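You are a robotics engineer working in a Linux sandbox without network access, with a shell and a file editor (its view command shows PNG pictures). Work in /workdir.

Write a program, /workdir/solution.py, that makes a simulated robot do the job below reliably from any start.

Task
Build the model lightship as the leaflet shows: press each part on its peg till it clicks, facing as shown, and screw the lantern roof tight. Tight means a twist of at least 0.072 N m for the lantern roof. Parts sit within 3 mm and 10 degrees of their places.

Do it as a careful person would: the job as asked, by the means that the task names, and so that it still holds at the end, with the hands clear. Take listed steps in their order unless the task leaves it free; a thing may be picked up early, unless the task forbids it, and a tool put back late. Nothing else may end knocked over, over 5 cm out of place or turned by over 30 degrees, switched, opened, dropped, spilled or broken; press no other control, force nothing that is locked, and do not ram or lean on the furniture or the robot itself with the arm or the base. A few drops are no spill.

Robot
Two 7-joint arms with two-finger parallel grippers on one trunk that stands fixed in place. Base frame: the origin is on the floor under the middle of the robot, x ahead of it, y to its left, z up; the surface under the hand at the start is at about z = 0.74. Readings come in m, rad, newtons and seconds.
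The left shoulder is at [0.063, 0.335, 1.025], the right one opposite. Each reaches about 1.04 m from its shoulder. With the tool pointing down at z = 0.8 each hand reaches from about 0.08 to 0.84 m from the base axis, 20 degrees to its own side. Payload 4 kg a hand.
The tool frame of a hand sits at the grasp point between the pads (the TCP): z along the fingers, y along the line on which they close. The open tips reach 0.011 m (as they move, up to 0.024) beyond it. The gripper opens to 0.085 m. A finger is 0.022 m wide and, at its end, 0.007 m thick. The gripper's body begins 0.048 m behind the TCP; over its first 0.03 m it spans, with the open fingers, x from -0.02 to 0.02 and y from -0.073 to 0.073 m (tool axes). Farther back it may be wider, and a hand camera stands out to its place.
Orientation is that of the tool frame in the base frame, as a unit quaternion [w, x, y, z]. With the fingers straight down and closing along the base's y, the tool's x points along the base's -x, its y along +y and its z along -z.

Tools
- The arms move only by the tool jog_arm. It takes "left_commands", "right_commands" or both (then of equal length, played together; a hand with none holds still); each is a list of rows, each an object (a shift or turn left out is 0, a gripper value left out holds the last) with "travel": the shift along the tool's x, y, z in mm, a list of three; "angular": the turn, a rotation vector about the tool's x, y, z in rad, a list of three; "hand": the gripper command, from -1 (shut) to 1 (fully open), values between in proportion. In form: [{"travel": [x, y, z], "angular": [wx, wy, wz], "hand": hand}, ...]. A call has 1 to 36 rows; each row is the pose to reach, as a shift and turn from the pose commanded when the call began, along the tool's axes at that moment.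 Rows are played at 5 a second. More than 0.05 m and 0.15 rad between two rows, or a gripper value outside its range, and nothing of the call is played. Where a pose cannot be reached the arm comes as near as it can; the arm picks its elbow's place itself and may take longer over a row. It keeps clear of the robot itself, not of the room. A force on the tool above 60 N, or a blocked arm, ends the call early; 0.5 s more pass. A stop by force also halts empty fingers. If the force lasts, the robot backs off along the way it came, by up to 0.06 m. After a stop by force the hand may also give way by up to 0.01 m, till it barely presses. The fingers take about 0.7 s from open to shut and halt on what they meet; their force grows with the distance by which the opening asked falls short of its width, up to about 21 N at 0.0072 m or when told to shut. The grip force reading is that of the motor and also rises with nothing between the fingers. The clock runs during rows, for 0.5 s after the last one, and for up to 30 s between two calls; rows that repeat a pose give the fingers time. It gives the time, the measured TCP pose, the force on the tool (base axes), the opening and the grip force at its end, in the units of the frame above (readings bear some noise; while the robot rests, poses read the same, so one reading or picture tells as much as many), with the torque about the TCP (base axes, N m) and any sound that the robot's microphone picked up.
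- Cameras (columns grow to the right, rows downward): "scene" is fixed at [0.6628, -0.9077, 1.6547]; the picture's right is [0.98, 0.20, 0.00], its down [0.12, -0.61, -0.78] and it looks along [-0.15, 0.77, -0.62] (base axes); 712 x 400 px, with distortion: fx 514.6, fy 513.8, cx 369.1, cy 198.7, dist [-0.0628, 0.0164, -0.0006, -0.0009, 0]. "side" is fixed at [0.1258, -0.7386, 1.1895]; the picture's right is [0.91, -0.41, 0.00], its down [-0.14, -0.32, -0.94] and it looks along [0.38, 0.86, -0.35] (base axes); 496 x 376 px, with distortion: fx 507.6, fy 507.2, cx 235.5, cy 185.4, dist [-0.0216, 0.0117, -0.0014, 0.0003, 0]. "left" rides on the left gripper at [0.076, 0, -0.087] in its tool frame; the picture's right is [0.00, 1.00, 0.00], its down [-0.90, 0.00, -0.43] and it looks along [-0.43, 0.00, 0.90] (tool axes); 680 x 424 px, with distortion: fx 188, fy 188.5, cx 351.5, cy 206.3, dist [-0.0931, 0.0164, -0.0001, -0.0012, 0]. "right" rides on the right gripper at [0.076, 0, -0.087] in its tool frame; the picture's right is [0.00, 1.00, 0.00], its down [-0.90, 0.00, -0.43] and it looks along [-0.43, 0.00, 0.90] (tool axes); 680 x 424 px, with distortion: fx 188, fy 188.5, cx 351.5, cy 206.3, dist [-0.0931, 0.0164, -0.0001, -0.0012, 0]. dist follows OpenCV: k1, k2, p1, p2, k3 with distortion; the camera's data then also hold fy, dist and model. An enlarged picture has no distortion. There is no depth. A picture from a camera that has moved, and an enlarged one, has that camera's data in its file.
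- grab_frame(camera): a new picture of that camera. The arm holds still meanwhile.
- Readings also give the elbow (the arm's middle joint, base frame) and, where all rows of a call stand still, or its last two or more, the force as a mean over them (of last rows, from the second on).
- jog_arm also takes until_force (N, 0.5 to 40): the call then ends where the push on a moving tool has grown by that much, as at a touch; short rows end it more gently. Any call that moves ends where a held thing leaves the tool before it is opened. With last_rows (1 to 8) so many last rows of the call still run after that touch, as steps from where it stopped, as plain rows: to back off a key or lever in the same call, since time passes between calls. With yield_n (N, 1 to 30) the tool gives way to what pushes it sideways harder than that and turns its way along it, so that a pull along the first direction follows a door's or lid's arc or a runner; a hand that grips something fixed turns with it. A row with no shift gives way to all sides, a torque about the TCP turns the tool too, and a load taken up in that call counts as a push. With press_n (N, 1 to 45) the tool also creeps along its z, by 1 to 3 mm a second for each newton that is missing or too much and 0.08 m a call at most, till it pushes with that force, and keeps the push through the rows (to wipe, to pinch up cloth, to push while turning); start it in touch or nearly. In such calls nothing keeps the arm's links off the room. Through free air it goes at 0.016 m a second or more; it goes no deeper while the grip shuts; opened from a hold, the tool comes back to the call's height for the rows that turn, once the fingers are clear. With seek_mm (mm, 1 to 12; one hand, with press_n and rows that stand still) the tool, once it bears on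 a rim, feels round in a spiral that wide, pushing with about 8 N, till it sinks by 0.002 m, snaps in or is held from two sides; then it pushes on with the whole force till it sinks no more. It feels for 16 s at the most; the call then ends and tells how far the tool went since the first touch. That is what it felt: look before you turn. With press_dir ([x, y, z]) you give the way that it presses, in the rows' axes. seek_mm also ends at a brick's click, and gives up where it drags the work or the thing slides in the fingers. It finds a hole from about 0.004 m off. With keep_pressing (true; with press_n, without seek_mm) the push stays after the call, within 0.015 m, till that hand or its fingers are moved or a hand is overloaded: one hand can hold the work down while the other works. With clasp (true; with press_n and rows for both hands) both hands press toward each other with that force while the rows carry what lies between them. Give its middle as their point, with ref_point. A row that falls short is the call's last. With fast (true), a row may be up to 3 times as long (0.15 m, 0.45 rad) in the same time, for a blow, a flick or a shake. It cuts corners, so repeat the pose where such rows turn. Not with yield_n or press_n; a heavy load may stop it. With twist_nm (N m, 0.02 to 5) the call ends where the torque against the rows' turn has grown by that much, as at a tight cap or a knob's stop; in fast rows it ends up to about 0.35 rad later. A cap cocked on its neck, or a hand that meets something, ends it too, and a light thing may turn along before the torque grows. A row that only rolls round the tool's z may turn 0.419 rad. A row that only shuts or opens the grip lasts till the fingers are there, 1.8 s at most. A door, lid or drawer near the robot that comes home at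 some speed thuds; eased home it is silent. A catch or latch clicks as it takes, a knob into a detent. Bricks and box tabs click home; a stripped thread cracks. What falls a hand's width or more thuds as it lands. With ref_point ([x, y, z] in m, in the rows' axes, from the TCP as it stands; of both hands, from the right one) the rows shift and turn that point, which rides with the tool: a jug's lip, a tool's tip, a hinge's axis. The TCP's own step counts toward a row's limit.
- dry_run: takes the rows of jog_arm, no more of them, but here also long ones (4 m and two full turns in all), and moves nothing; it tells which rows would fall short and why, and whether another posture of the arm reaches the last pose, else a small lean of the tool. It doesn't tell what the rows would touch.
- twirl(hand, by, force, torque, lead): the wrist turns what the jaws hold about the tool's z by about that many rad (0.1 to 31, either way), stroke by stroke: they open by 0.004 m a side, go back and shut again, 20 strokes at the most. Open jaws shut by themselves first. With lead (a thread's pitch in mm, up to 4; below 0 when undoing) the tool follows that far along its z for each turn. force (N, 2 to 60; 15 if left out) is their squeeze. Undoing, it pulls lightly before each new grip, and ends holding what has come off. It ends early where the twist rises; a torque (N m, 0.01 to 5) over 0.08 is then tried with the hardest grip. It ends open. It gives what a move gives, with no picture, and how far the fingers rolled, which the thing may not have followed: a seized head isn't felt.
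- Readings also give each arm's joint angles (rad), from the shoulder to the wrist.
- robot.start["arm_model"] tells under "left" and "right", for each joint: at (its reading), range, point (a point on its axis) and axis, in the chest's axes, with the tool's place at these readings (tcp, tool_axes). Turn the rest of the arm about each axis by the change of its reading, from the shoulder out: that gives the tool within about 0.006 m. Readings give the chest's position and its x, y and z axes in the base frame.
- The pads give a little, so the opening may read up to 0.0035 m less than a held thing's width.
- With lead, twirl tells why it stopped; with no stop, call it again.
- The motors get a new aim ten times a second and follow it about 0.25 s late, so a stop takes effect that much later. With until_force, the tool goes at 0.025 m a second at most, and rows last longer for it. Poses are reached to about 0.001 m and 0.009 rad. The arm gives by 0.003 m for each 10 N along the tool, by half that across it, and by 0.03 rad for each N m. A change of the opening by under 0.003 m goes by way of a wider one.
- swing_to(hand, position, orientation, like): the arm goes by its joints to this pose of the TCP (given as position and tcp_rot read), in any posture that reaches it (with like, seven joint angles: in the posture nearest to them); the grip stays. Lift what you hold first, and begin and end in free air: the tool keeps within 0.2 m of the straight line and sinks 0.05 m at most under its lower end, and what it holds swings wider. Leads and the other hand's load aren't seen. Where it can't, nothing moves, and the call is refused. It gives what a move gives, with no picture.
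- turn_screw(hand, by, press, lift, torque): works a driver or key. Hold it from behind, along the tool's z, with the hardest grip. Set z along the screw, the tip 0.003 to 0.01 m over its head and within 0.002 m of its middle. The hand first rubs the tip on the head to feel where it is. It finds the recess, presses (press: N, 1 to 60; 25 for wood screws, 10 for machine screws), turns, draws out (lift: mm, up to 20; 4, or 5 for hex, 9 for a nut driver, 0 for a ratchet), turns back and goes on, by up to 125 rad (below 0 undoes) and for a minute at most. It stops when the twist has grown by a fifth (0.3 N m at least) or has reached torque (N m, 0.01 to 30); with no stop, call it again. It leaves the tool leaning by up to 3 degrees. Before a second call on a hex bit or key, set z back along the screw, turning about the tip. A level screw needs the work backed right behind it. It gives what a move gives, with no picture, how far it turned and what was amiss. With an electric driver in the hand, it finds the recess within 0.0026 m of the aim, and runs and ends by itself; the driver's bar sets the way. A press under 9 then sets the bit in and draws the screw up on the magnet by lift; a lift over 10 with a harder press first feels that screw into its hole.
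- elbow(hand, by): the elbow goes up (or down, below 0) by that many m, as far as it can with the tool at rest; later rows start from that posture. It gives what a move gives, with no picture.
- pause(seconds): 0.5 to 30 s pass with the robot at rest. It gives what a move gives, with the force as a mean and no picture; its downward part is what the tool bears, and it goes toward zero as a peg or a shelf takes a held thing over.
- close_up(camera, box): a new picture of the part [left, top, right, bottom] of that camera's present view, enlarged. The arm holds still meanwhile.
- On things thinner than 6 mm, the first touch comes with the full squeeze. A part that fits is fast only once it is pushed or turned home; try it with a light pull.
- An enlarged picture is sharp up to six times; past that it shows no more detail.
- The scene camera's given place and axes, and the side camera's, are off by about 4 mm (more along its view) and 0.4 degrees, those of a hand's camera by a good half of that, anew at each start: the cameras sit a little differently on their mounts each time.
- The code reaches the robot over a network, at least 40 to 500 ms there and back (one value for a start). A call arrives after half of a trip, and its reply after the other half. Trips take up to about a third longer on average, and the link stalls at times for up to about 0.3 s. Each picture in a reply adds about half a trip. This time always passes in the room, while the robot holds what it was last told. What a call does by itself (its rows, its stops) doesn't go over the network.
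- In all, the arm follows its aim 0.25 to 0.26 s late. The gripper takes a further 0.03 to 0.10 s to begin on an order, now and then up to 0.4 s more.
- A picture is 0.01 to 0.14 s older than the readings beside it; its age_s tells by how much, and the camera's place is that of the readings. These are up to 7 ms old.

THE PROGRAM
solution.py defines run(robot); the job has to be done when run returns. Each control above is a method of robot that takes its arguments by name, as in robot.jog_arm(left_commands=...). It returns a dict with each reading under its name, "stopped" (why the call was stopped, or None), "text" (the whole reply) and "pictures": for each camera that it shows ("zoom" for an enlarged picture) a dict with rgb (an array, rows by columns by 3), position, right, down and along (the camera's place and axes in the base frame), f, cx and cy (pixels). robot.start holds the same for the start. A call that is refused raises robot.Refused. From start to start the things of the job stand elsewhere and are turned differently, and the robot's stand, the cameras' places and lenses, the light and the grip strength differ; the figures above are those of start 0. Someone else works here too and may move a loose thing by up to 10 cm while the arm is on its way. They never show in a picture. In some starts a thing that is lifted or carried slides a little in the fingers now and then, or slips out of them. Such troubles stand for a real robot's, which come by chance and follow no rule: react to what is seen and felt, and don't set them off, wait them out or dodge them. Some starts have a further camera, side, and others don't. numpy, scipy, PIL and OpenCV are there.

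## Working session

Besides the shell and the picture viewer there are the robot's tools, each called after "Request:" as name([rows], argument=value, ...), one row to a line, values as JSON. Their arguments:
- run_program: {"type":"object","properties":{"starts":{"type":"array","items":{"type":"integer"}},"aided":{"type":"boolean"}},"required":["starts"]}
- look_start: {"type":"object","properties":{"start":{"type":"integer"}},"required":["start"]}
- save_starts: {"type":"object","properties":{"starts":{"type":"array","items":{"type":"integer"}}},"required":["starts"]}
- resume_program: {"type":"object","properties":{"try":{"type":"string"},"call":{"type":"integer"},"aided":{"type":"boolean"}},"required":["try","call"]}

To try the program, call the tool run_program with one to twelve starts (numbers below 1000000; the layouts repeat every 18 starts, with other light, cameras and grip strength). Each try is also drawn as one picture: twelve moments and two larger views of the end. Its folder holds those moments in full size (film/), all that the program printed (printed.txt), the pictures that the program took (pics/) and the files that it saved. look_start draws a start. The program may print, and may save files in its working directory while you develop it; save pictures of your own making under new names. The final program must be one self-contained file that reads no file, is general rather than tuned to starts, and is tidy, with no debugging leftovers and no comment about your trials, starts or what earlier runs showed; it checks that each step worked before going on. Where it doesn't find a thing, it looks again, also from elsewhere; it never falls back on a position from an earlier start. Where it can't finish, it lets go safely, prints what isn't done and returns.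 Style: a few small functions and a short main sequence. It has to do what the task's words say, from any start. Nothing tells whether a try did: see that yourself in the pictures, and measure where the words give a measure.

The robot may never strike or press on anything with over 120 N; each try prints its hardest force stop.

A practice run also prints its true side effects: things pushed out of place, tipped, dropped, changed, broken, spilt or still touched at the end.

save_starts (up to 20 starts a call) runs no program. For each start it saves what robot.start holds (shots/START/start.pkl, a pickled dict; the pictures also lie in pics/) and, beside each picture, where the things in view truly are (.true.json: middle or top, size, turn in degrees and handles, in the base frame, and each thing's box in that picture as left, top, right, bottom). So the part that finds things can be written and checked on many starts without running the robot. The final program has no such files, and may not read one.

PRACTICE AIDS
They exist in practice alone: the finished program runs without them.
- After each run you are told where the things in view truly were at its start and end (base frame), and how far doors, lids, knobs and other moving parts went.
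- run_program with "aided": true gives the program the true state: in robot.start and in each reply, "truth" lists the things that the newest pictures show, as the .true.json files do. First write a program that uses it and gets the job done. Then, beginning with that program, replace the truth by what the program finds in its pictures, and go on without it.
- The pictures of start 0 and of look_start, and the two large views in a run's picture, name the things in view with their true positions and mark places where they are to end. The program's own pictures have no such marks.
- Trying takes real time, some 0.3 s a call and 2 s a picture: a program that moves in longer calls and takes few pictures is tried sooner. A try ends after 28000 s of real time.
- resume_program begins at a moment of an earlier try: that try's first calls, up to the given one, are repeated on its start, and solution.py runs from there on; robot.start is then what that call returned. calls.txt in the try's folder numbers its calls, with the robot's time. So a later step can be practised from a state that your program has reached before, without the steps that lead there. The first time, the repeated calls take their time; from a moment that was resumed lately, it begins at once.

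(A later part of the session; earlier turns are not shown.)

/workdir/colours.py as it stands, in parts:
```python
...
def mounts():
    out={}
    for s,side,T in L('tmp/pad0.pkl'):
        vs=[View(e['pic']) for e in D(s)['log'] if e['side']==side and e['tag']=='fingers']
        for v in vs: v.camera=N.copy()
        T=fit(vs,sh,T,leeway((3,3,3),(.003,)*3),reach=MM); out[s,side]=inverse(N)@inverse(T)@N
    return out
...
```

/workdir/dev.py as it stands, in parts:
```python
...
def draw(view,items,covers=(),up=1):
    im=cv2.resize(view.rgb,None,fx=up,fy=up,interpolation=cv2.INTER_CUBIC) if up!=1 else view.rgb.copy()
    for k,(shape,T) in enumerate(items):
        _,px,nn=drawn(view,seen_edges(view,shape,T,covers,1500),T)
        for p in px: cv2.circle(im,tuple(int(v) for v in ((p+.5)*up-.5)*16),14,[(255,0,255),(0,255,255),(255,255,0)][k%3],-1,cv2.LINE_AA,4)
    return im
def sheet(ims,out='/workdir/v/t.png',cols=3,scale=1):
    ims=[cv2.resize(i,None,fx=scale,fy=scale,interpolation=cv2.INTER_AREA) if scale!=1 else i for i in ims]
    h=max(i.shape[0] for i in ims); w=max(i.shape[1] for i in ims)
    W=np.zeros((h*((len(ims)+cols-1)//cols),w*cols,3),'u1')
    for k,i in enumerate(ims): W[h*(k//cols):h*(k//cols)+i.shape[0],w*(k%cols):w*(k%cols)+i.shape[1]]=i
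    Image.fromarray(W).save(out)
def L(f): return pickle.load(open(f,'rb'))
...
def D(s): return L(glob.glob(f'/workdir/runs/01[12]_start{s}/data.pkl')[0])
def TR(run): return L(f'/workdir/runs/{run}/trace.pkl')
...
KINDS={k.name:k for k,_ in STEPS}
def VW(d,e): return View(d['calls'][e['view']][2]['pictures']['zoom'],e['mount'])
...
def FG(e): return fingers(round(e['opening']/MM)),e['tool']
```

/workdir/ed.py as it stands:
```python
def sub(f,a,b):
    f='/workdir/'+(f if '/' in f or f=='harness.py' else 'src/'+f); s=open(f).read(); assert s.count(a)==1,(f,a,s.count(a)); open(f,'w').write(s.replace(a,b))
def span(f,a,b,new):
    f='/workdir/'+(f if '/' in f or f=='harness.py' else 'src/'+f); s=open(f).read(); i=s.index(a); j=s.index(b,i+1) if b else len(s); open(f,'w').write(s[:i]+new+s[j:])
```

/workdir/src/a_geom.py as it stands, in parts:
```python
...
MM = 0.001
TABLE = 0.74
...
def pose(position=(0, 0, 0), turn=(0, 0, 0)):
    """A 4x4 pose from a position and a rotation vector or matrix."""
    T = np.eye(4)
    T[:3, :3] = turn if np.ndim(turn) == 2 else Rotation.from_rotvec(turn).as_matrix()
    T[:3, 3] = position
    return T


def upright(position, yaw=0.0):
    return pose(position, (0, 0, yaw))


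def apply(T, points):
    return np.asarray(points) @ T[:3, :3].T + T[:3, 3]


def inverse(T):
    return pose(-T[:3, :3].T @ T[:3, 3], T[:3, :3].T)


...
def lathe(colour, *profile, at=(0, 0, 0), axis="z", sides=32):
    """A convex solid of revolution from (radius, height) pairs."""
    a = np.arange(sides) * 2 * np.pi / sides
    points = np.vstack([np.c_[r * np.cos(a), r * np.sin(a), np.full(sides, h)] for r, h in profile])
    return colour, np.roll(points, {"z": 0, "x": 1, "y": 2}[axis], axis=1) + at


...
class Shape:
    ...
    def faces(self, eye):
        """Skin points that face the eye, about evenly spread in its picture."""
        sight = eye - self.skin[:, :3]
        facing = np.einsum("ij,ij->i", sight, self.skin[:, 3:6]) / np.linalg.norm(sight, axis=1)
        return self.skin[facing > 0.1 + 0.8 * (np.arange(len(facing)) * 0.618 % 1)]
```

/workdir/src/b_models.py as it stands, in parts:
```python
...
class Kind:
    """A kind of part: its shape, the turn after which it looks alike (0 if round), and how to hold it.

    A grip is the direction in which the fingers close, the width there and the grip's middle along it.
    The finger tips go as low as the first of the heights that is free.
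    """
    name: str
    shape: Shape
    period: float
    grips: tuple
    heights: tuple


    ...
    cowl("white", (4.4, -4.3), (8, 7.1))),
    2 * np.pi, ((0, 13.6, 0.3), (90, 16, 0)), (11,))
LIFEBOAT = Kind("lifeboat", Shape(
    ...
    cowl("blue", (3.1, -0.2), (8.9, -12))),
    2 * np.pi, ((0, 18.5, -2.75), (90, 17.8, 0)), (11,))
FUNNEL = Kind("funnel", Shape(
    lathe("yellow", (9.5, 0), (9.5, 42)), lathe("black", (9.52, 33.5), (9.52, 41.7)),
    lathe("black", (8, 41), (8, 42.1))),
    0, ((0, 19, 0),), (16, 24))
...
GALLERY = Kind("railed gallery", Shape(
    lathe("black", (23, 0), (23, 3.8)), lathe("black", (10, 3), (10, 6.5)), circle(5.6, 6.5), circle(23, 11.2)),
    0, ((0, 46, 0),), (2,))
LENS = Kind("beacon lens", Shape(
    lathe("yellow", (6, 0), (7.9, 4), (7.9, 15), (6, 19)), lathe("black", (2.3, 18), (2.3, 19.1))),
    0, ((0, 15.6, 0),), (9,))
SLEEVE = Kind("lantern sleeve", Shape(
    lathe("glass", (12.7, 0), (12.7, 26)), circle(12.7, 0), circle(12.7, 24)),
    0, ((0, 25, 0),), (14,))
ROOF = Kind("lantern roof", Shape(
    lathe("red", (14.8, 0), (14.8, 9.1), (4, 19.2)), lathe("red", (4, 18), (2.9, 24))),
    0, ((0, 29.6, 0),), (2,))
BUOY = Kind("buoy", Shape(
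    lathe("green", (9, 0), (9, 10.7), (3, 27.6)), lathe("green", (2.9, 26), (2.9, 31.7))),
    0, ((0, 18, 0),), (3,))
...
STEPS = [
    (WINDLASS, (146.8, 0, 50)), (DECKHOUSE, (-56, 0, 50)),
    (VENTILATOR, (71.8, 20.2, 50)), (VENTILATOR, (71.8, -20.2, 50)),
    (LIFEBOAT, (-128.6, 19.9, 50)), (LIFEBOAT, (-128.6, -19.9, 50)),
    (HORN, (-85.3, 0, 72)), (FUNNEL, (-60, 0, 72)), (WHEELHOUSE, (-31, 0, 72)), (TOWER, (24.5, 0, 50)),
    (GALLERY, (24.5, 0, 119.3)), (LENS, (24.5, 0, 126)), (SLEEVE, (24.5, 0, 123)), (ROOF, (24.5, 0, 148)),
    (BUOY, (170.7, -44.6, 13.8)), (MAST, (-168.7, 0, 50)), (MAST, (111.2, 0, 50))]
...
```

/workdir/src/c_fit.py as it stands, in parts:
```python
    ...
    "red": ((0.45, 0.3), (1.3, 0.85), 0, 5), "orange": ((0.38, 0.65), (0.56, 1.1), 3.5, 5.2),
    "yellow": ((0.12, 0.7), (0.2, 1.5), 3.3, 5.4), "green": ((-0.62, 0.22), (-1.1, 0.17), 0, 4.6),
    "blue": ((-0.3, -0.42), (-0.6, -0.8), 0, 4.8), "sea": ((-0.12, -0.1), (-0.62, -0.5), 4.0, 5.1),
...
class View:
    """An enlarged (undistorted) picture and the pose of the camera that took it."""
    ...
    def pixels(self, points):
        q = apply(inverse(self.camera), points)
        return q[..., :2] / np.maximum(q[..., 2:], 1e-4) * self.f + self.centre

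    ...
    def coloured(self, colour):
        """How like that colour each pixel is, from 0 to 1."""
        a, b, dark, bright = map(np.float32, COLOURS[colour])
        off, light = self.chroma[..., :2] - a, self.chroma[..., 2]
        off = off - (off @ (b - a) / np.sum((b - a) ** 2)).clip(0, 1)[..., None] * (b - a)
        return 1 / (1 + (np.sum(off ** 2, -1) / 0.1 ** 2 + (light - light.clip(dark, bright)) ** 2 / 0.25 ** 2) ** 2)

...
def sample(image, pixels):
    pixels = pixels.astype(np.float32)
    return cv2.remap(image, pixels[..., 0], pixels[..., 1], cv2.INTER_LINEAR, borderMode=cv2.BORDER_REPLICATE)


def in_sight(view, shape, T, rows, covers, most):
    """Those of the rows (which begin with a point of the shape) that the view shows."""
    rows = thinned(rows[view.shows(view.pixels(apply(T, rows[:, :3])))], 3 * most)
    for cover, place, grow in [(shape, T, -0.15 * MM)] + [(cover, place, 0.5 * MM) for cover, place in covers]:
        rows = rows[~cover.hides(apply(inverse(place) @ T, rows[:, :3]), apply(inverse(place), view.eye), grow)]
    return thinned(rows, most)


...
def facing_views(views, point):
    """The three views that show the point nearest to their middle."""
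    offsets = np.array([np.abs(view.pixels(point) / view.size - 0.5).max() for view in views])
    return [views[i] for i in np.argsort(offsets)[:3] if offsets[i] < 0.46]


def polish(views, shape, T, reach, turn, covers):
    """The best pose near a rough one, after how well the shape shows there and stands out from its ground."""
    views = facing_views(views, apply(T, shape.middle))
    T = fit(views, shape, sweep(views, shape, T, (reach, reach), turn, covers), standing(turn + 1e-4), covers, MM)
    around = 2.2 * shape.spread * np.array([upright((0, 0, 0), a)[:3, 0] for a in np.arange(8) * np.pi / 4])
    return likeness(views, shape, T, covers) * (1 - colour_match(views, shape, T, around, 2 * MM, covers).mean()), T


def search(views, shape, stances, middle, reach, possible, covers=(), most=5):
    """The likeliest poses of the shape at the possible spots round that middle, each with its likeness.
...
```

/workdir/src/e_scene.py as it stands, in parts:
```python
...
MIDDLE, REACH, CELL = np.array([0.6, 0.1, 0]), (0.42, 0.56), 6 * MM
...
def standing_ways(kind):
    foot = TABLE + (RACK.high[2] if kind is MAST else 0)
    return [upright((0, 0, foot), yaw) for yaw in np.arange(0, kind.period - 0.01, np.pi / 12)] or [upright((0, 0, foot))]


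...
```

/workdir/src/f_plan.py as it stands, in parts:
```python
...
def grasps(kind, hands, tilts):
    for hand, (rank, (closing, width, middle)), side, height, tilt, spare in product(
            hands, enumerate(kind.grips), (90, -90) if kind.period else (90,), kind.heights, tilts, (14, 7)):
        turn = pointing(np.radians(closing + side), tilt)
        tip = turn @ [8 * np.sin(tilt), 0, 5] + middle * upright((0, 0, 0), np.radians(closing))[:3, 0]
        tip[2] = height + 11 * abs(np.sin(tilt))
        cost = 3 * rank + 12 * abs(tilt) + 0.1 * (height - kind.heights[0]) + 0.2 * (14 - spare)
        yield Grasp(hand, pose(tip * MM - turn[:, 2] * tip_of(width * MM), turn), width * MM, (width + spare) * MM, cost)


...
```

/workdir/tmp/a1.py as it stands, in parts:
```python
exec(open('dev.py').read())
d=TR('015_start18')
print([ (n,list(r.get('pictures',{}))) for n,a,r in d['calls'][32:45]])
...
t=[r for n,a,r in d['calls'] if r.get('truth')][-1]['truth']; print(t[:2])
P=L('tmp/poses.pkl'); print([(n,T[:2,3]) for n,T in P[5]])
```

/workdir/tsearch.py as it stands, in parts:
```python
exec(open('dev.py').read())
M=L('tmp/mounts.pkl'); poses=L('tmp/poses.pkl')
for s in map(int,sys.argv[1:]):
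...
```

View /workdir/v/t.png

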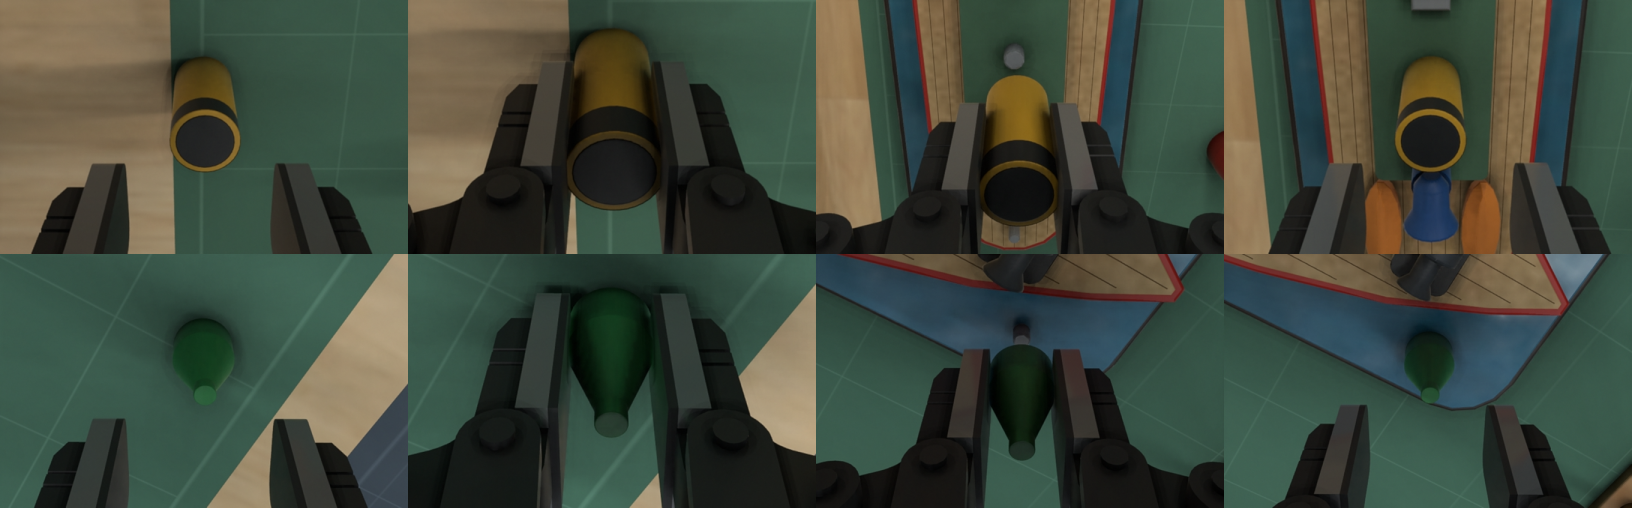

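```bash
cd /workdir && cat > tmp/e1.py <<'E'
exec(open('ed.py').read())
f='b_models.py'
sub(f,'''    lathe("yellow", (9.5, 0), (9.5, 42)), lathe("black", (9.52, 33.5), (9.52, 41.7)),
    lathe("black", (8, 41), (8, 42.1))),''','''    lathe("yellow", (9.5, 0), (9.5, 33.5)), lathe("black", (9.5, 33.5), (9.5, 41.5)),
    lathe("yellow", (9.5, 41.5), (9.5, 41.8)), lathe("black", (8, 41), (8, 42.1))),''')
sub(f,"(GALLERY, (24.5, 0, 119.3)), (LENS, (24.5, 0, 126)), (SLEEVE, (24.5, 0, 123)), (ROOF, (24.5, 0, 148)),","(GALLERY, (24.5, 0, 120)), (LENS, (24.5, 0, 126.8)), (SLEEVE, (24.5, 0, 124)), (ROOF, (24.5, 0, 150)),")
sub(f,"((0, 13.6, 0.3), (90, 16, 0))","((0, 13.6, 0.3), (90, 13, -8))")
sub(f,"((0, 18.5, -2.75), (90, 17.8, 0))","((0, 18.5, -2.75), (90, 13, 6.5))")
sub(f,"the width there and the grip's middle along it.","the width there and its middle along the part's x.")
sub('f_plan.py',"+ middle * upright((0, 0, 0), np.radians(closing))[:3, 0]","+ [middle, 0, 0]")
sub('f_plan.py',"cost = 3 * rank","cost = 6 * rank")
E
python tmp/e1.py; cat > tmp/a2.py <<'E'
exec(open('dev.py').read())
M=L('tmp/mounts.pkl'); P=L('tmp/poses.pkl')
def stats(v,shape,T,col,covers=()):
    f=in_sight(v,shape,T,shape.faces(apply(inverse(T),v.eye)),covers,300); f=f[f[:,6]==shape.colours.index(col)]
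    c=sample(v.chroma,v.pixels(apply(T,f[:,:3]))[:,None])[:,0]; return np.percentile(c,[15,50,85],axis=0).T.round(2).tolist()
d=TR('015_start18')
for e in d['trace']:
    if e.get('kind')=='buoy':
        T=e['found'][0][1] if e['tag']=='pre' else e['T'] if e['tag']=='load' else e['ship']@pose(np.multiply(STEPS[14][1],MM))
        print(e['tag'],stats(VW(d,e),BUOY.shape,T,'green',[FG(e)]))
for s in range(18):
    vs=[View(e['pic'],M[s,e['side']]) for e in D(s)['log'] if e['tag']=='survey']
    T=[T for n,T in P[s] if 'funnel' in n][0]; T=upright([*T[:2,3],TABLE])
    a=polish(vs,FUNNEL.shape,T,.004,0,())
    occupied=lambda spots:np.ones(len(spots),bool)
    f=search(vs,BUOY.shape,standing_ways(BUOY),MIDDLE,REACH,occupied,most=3)
    print(s,'funnel %.2f'%a[0],'buoy',[round(x,2) for x,_ in f],f[0][1][:2,3],stats(facing_views(vs,f[0][1][:3,3])[0],BUOY.shape,f[0][1],'green'),flush=True)
E
time python tmp/a2.py
```

```text
pre [[-0.91, -0.84, -0.66], [0.08, 0.1, 0.13], [3.64, 3.72, 3.92]]
load [[-0.85, -0.76, -0.5], [0.07, 0.12, 0.16], [2.89, 3.43, 3.7]]
load [[-0.53, -0.46, -0.33], [0.07, 0.22, 0.28], [2.77, 3.39, 3.56]]
after [[-0.68, -0.57, -0.47], [-0.08, 0.09, 0.16], [3.46, 3.59, 3.71]]
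0 funnel 0.34 buoy [np.float64(0.56)] [ 0.41  -0.196] [[-0.87, -0.75, -0.59], [0.12, 0.15, 0.17], [3.93, 4.11, 4.35]]
1 funnel 0.40 buoy [np.float64(0.49)] [ 0.277 -0.13 ] [[-0.9, -0.82, -0.63], [0.13, 0.16, 0.17], [3.98, 4.11, 4.3]]
2 funnel 0.36 buoy [np.float64(0.36), np.float64(0.17), np.float64(0.06)] [ 0.308 -0.051] [[-0.98, -0.9, -0.68], [0.08, 0.1, 0.11], [4.02, 4.12, 4.22]]
3 funnel 0.38 buoy [np.float64(0.41)] [ 0.578 -0.304] [[-0.71, -0.62, -0.27], [0.2, 0.25, 0.33], [4.06, 4.16, 4.38]]
4 funnel 0.38 buoy [np.float64(0.34)] [0.316 0.147] [[-0.92, -0.76, -0.59], [0.07, 0.1, 0.12], [3.88, 4.11, 4.23]]
5 funnel 0.22 buoy [np.float64(0.44)] [ 0.477 -0.108] [[-0.99, -0.87, -0.62], [0.04, 0.08, 0.11], [3.92, 4.07, 4.22]]
6 funnel 0.41 buoy [np.float64(0.44), np.float64(0.11)] [0.463 0.073] [[-0.85, -0.71, -0.5], [0.08, 0.11, 0.14], [3.82, 4.07, 4.41]]
7 funnel 0.36 buoy [np.float64(0.29)] [ 0.339 -0.011] [[-0.72, -0.55, -0.3], [0.12, 0.22, 0.3], [3.87, 4.02, 4.37]]
8 funnel 0.37 buoy [np.float64(0.43)] [ 0.4   -0.145] [[-0.96, -0.87, -0.64], [0.07, 0.09, 0.12], [3.96, 4.09, 4.25]]
9 funnel 0.33 buoy [np.float64(0.55)] [ 0.463 -0.213] [[-0.89, -0.78, -0.62], [0.09, 0.12, 0.14], [3.83, 4.04, 4.35]]
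10 funnel 0.28 buoy [np.float64(0.46), np.float64(0.36), np.float64(0.11)] [0.257 0.126] [[-0.93, -0.8, -0.56], [0.11, 0.14, 0.16], [3.75, 3.9, 4.2]]Traceback (most recent call last):
  File "/workdir/tmp/a2.py", line 17, in <module>
    print(s,'funnel %.2f'%a[0],'buoy',[round(x,2) for x,_ in f],f[0][1][:2,3],stats(facing_views(vs,f[0][1][:3,3])[0],BUOY.shape,f[0][1],'green'),flush=True)
                                                                ~^^^
IndexError: list index out of range

real	0m31.031s
user	0m29.841s
sys	0m1.655s
```

```bash
cd /workdir && python - <<'E'
exec(open('ed.py').read())
sub('c_fit.py','"green": ((-0.62, 0.22), (-1.1, 0.17), 0, 4.6)','"green": ((-0.42, 0.21), (-1.05, 0.09), 0, 4.5)')
E
sed -i 's/for s in range(18):/for s in range(18):\n    if s<10: continue/; s/    print(s,.funnel/    if f: print(s,'"'"'funnel/' tmp/a2.py; python tmp/a2.py; cat > tmp/a3.py <<'E'
exec(open('dev.py').read())
M=L('tmp/mounts.pkl')
vs=[View(e['pic'],M[11,e['side']]) for e in D(11)['log'] if e['tag']=='survey']
sheet([v.rgb for v in vs],cols=4,scale=.65)
E
python tmp/a3.py
```

```text
pre [[-0.91, -0.84, -0.66], [0.08, 0.1, 0.13], [3.64, 3.72, 3.92]]
load [[-0.85, -0.76, -0.5], [0.07, 0.12, 0.16], [2.89, 3.43, 3.7]]
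load [[-0.53, -0.46, -0.33], [0.07, 0.22, 0.28], [2.77, 3.39, 3.56]]
after [[-0.68, -0.57, -0.47], [-0.08, 0.09, 0.16], [3.46, 3.59, 3.71]]
10 funnel 0.28 buoy [np.float64(0.57), np.float64(0.09), np.float64(0.09)] [0.257 0.126] [[-0.93, -0.8, -0.56], [0.11, 0.14, 0.16], [3.75, 3.9, 4.2]]
11 funnel 0.31 buoy [np.float64(0.52), np.float64(0.13), np.float64(0.1)] [0.35  0.076] [[-0.84, -0.77, -0.63], [0.03, 0.07, 0.09], [3.89, 4.1, 4.4]]
12 funnel 0.36 buoy [np.float64(0.46)] [0.256 0.175] [[-0.86, -0.72, -0.4], [0.11, 0.14, 0.23], [3.6, 3.77, 4.14]]
13 funnel 0.42 buoy [np.float64(0.67)] [ 0.481 -0.169] [[-0.82, -0.74, -0.6], [0.11, 0.16, 0.17], [4.04, 4.19, 4.36]]
14 funnel 0.43 buoy [np.float64(0.52)] [ 0.286 -0.097] [[-0.99, -0.91, -0.66], [0.04, 0.08, 0.1], [3.93, 4.05, 4.23]]
15 funnel 0.34 buoy [np.float64(0.56), np.float64(0.18), np.float64(0.12)] [0.381 0.002] [[-0.89, -0.81, -0.57], [0.1, 0.13, 0.14], [3.77, 3.91, 4.26]]
16 funnel 0.39 buoy [np.float64(0.57)] [0.391 0.028] [[-0.84, -0.79, -0.58], [0.08, 0.12, 0.14], [3.58, 3.74, 4.16]]
17 funnel 0.33 buoy [np.float64(0.55), np.float64(0.11), np.float64(0.02)] [ 0.304 -0.141] [[-0.91, -0.74, -0.45], [0.09, 0.13, 0.21], [4.01, 4.16, 4.4]]
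```

View /workdir/v/t.png

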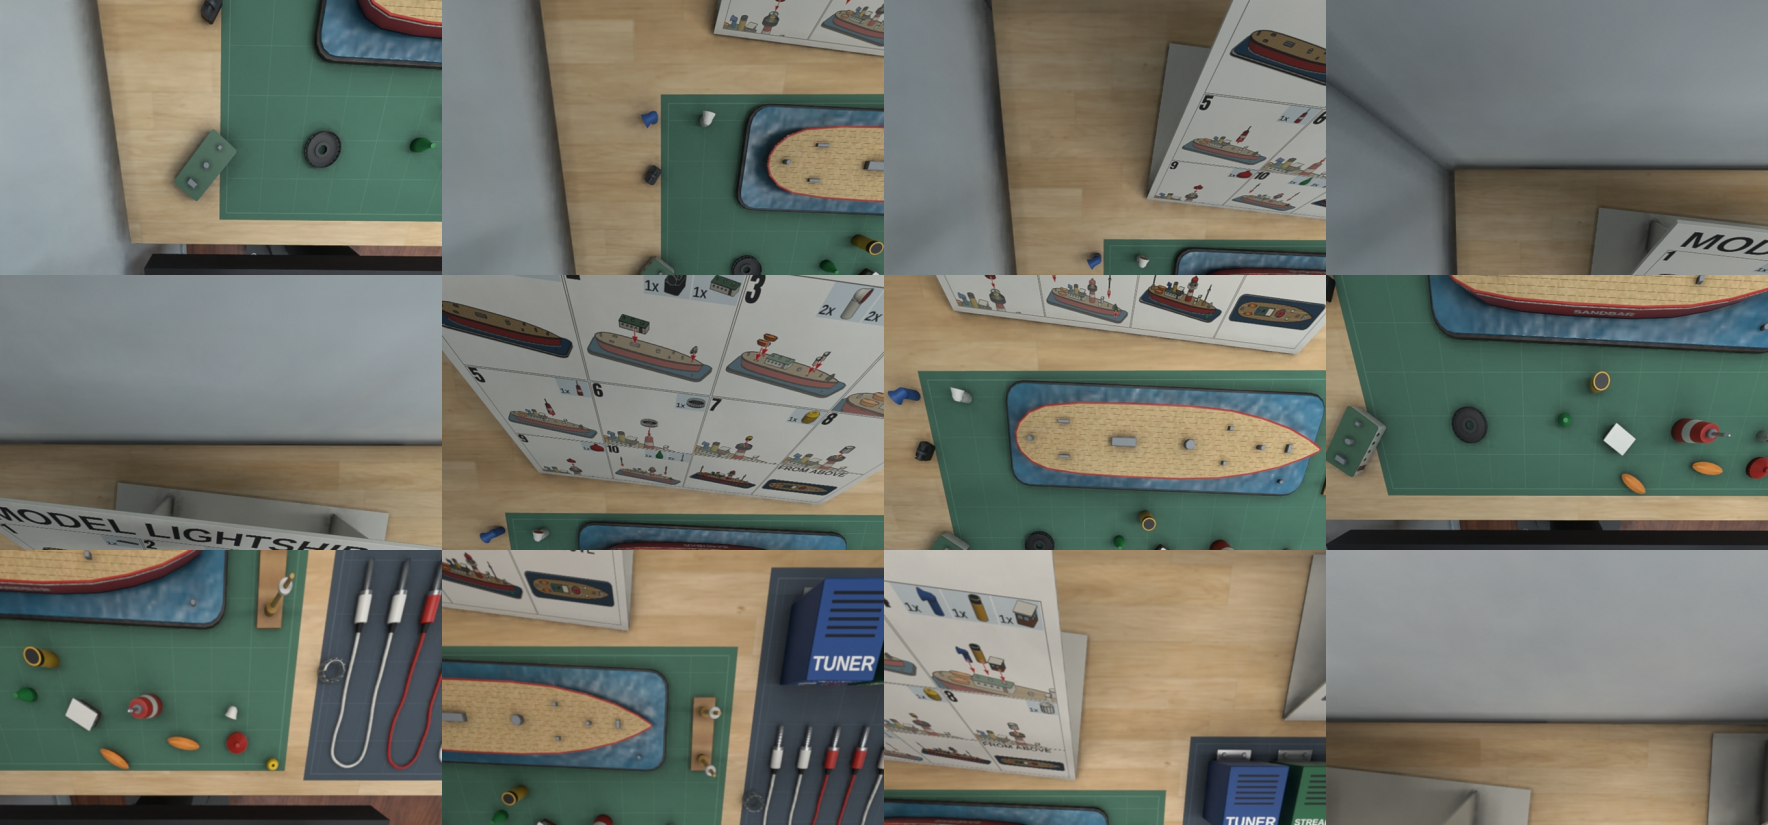

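```bash
cd /workdir && cat > tmp/a4.py <<'E'
exec(open('dev.py').read())
M=L('tmp/mounts.pkl'); P=L('tmp/poses.pkl'); out={}
for s in range(18):
    vs=[View(e['pic'],M[s,e['side']]) for e in D(s)['log'] if e['tag']=='survey']
    for n,T in P[s]:
        k=[k for k in KINDS.values() if n.endswith(k.name)]
        if not k: continue
        k=k[0]; sc,T=polish(vs,k.shape,T,.003,0,())
        for v in facing_views(vs,T[:3,3])[:2]:
            f=in_sight(v,k.shape,T,k.shape.faces(apply(inverse(T),v.eye)),(),100)
            c=sample(v.chroma,v.pixels(apply(T,f[:,:3]))[:,None])[:,0]
            for i,col in enumerate(k.shape.colours): out.setdefault((k.name,col),[]).append(c[f[:,6]==i])
        out.setdefault((k.name,'score'),[]).append(sc)
pickle.dump(out,open('tmp/colstats.pkl','wb'))
for (n,col),c in out.items():
    if col=='score': print(n,np.sort(c).round(2)[[0,1,2,len(c)//2,-1]]); continue
    if col=='line': continue
    c=np.vstack(c); v=View.__new__(View); v.chroma=c[None]
    print('    ',col,len(c),'%.2f'%v.coloured(col).mean(),np.percentile(c,[15,50,85],axis=0).T.round(2).tolist())
E
time python tmp/a4.py
```

```text
Traceback (most recent call last):
  File "/workdir/tmp/a4.py", line 11, in <module>
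    c=sample(v.chroma,v.pixels(apply(T,f[:,:3]))[:,None])[:,0]
      ~~~~~~^^^^^^^^^^^^^^^^^^^^^^^^^^^^^^^^^^^^^^^^^^^^^
  File "/workdir/src/c_fit.py", line 82, in sample
    return cv2.remap(image, pixels[..., 0], pixels[..., 1], cv2.INTER_LINEAR, borderMode=cv2.BORDER_REPLICATE)
           ~~~~~~~~~^^^^^^^^^^^^^^^^^^^^^^^^^^^^^^^^^^^^^^^^^^^^^^^^^^^^^^^^^^^^^^^^^^^^^^^^^^^^^^^^^^^^^^^^^^
cv2.error: OpenCV(4.12.0) /io/opencv/modules/imgproc/src/imgwarp.cpp:1703: error: (-215:Assertion failed) !_map1.empty() in function 'remap'


real	0m6.547s
user	0m5.898s
sys	0m0.820s
```

```bash
cd /workdir && sed -i 's/^            c=sample/            if not len(f): continue\n            c=sample/' tmp/a4.py && time python tmp/a4.py
```

```text
     black 3400 0.84 [[-0.08, -0.02, 0.01], [-0.03, -0.01, 0.03], [3.85, 4.09, 4.29]]
railed gallery [0.53 0.54 0.56 0.6  0.65]
     black 134 0.00 [[0.16, 0.2, 0.25], [0.91, 1.35, 1.67], [3.86, 4.26, 4.53]]
     yellow 1888 0.81 [[0.06, 0.14, 0.18], [0.66, 1.01, 1.25], [4.26, 4.7, 4.97]]
beacon lens [0.54 0.63 0.64 0.68 0.75]
     glass 965 0.90 [[-0.19, -0.1, 0.05], [-0.02, 0.03, 0.17], [4.28, 4.48, 4.73]]
lantern sleeve [0.13 0.2  0.24 0.32 0.4 ]
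     grey 168 0.79 [[-0.09, -0.05, -0.02], [-0.06, -0.03, 0.0], [4.48, 4.73, 4.94]]
     sage 2931 0.97 [[-0.29, -0.24, -0.2], [0.02, 0.04, 0.07], [4.25, 4.44, 4.68]]
     white 301 0.56 [[-0.21, -0.09, 0.01], [0.03, 0.06, 0.13], [4.14, 4.41, 4.68]]
deckhouse [0.3  0.34 0.36 0.54 0.68]
     black 3367 0.76 [[-0.1, -0.03, 0.03], [-0.05, -0.01, 0.08], [3.64, 3.89, 4.14]]
windlass [0.31 0.38 0.39 0.41 0.47]
     orange 7000 0.93 [[0.37, 0.43, 0.47], [0.7, 0.83, 0.92], [4.48, 4.64, 4.79]]
lifeboat [0.74 0.77 0.77 0.87 0.95]
     white 4755 0.92 [[-0.05, -0.0, 0.03], [0.02, 0.05, 0.09], [4.53, 5.07, 5.3]]
ventilator [0.39 0.4  0.46 0.58 0.76]
     brown 343 0.63 [[-0.1, -0.01, 0.14], [0.0, 0.13, 0.33], [3.73, 4.0, 4.47]]
     white 3157 0.99 [[-0.02, 0.0, 0.02], [0.02, 0.04, 0.06], [5.08, 5.23, 5.37]]
wheelhouse [0.76 0.77 0.8  0.85 0.91]
     black 2235 0.34 [[-0.01, 0.1, 0.17], [-0.0, 0.42, 0.61], [4.01, 4.37, 4.7]]
     yellow 1361 0.49 [[0.07, 0.15, 0.21], [0.48, 0.64, 0.98], [3.97, 4.36, 4.72]]
funnel [0.22 0.29 0.3  0.36 0.44]
     blue 2432 0.81 [[-0.48, -0.41, -0.29], [-0.67, -0.59, -0.39], [3.99, 4.28, 4.47]]
fog horn [0.39 0.43 0.5  0.57 0.65]
     grey 412 0.66 [[-0.02, 0.04, 0.24], [-0.02, 0.02, 0.16], [4.37, 4.6, 4.79]]
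     red 2634 0.69 [[0.12, 0.64, 0.92], [0.16, 0.4, 0.6], [3.84, 4.29, 4.63]]
     white 486 0.84 [[-0.04, 0.01, 0.16], [0.03, 0.07, 0.15], [4.49, 4.79, 5.02]]
light tower [0.42 0.48 0.51 0.58 0.74]
     red 3200 0.91 [[0.82, 1.11, 1.19], [0.55, 0.7, 0.76], [3.99, 4.17, 4.36]]
lantern roof [0.75 0.79 0.79 0.87 0.95]
     tan 1249 0.82 [[0.14, 0.2, 0.24], [0.41, 0.57, 0.62], [4.32, 4.58, 4.78]]
     white 559 0.97 [[-0.02, 0.02, 0.05], [0.04, 0.07, 0.14], [4.96, 5.18, 5.3]]
mast [0.42 0.43 0.45 0.52 0.56]
real	1m10.304s
user	1m7.840s
sys	0m1.747s
```

```bash
cd /workdir && cat > tmp/a5.py <<'E'
exec(open('dev.py').read())
M=L('tmp/mounts.pkl'); P=L('tmp/poses.pkl'); ims=[]
def crop(v,shape,T,r=40,up=5):
    c=v.pixels(apply(T,shape.middle)).round().astype(int); im=draw(v,[(shape,T)],up=up); raw=cv2.resize(v.rgb,None,fx=up,fy=up,interpolation=cv2.INTER_CUBIC)
    return [cv2.getRectSubPix(i,(2*r*up,2*r*up),tuple(map(float,c*up))) for i in (raw,im)]
for s in (5,10,0):
    vs=[View(e['pic'],M[s,e['side']]) for e in D(s)['log'] if e['tag']=='survey']
    T=[T for n,T in P[s] if 'funnel' in n][0]; sc,T=polish(vs,FUNNEL.shape,T,.003,0,())
    for v in facing_views(vs,T[:3,3])[:2]: ims+=crop(v,FUNNEL.shape,T)
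sheet(ims,cols=4)
E
python tmp/a5.py
```

```text
(no output)
```

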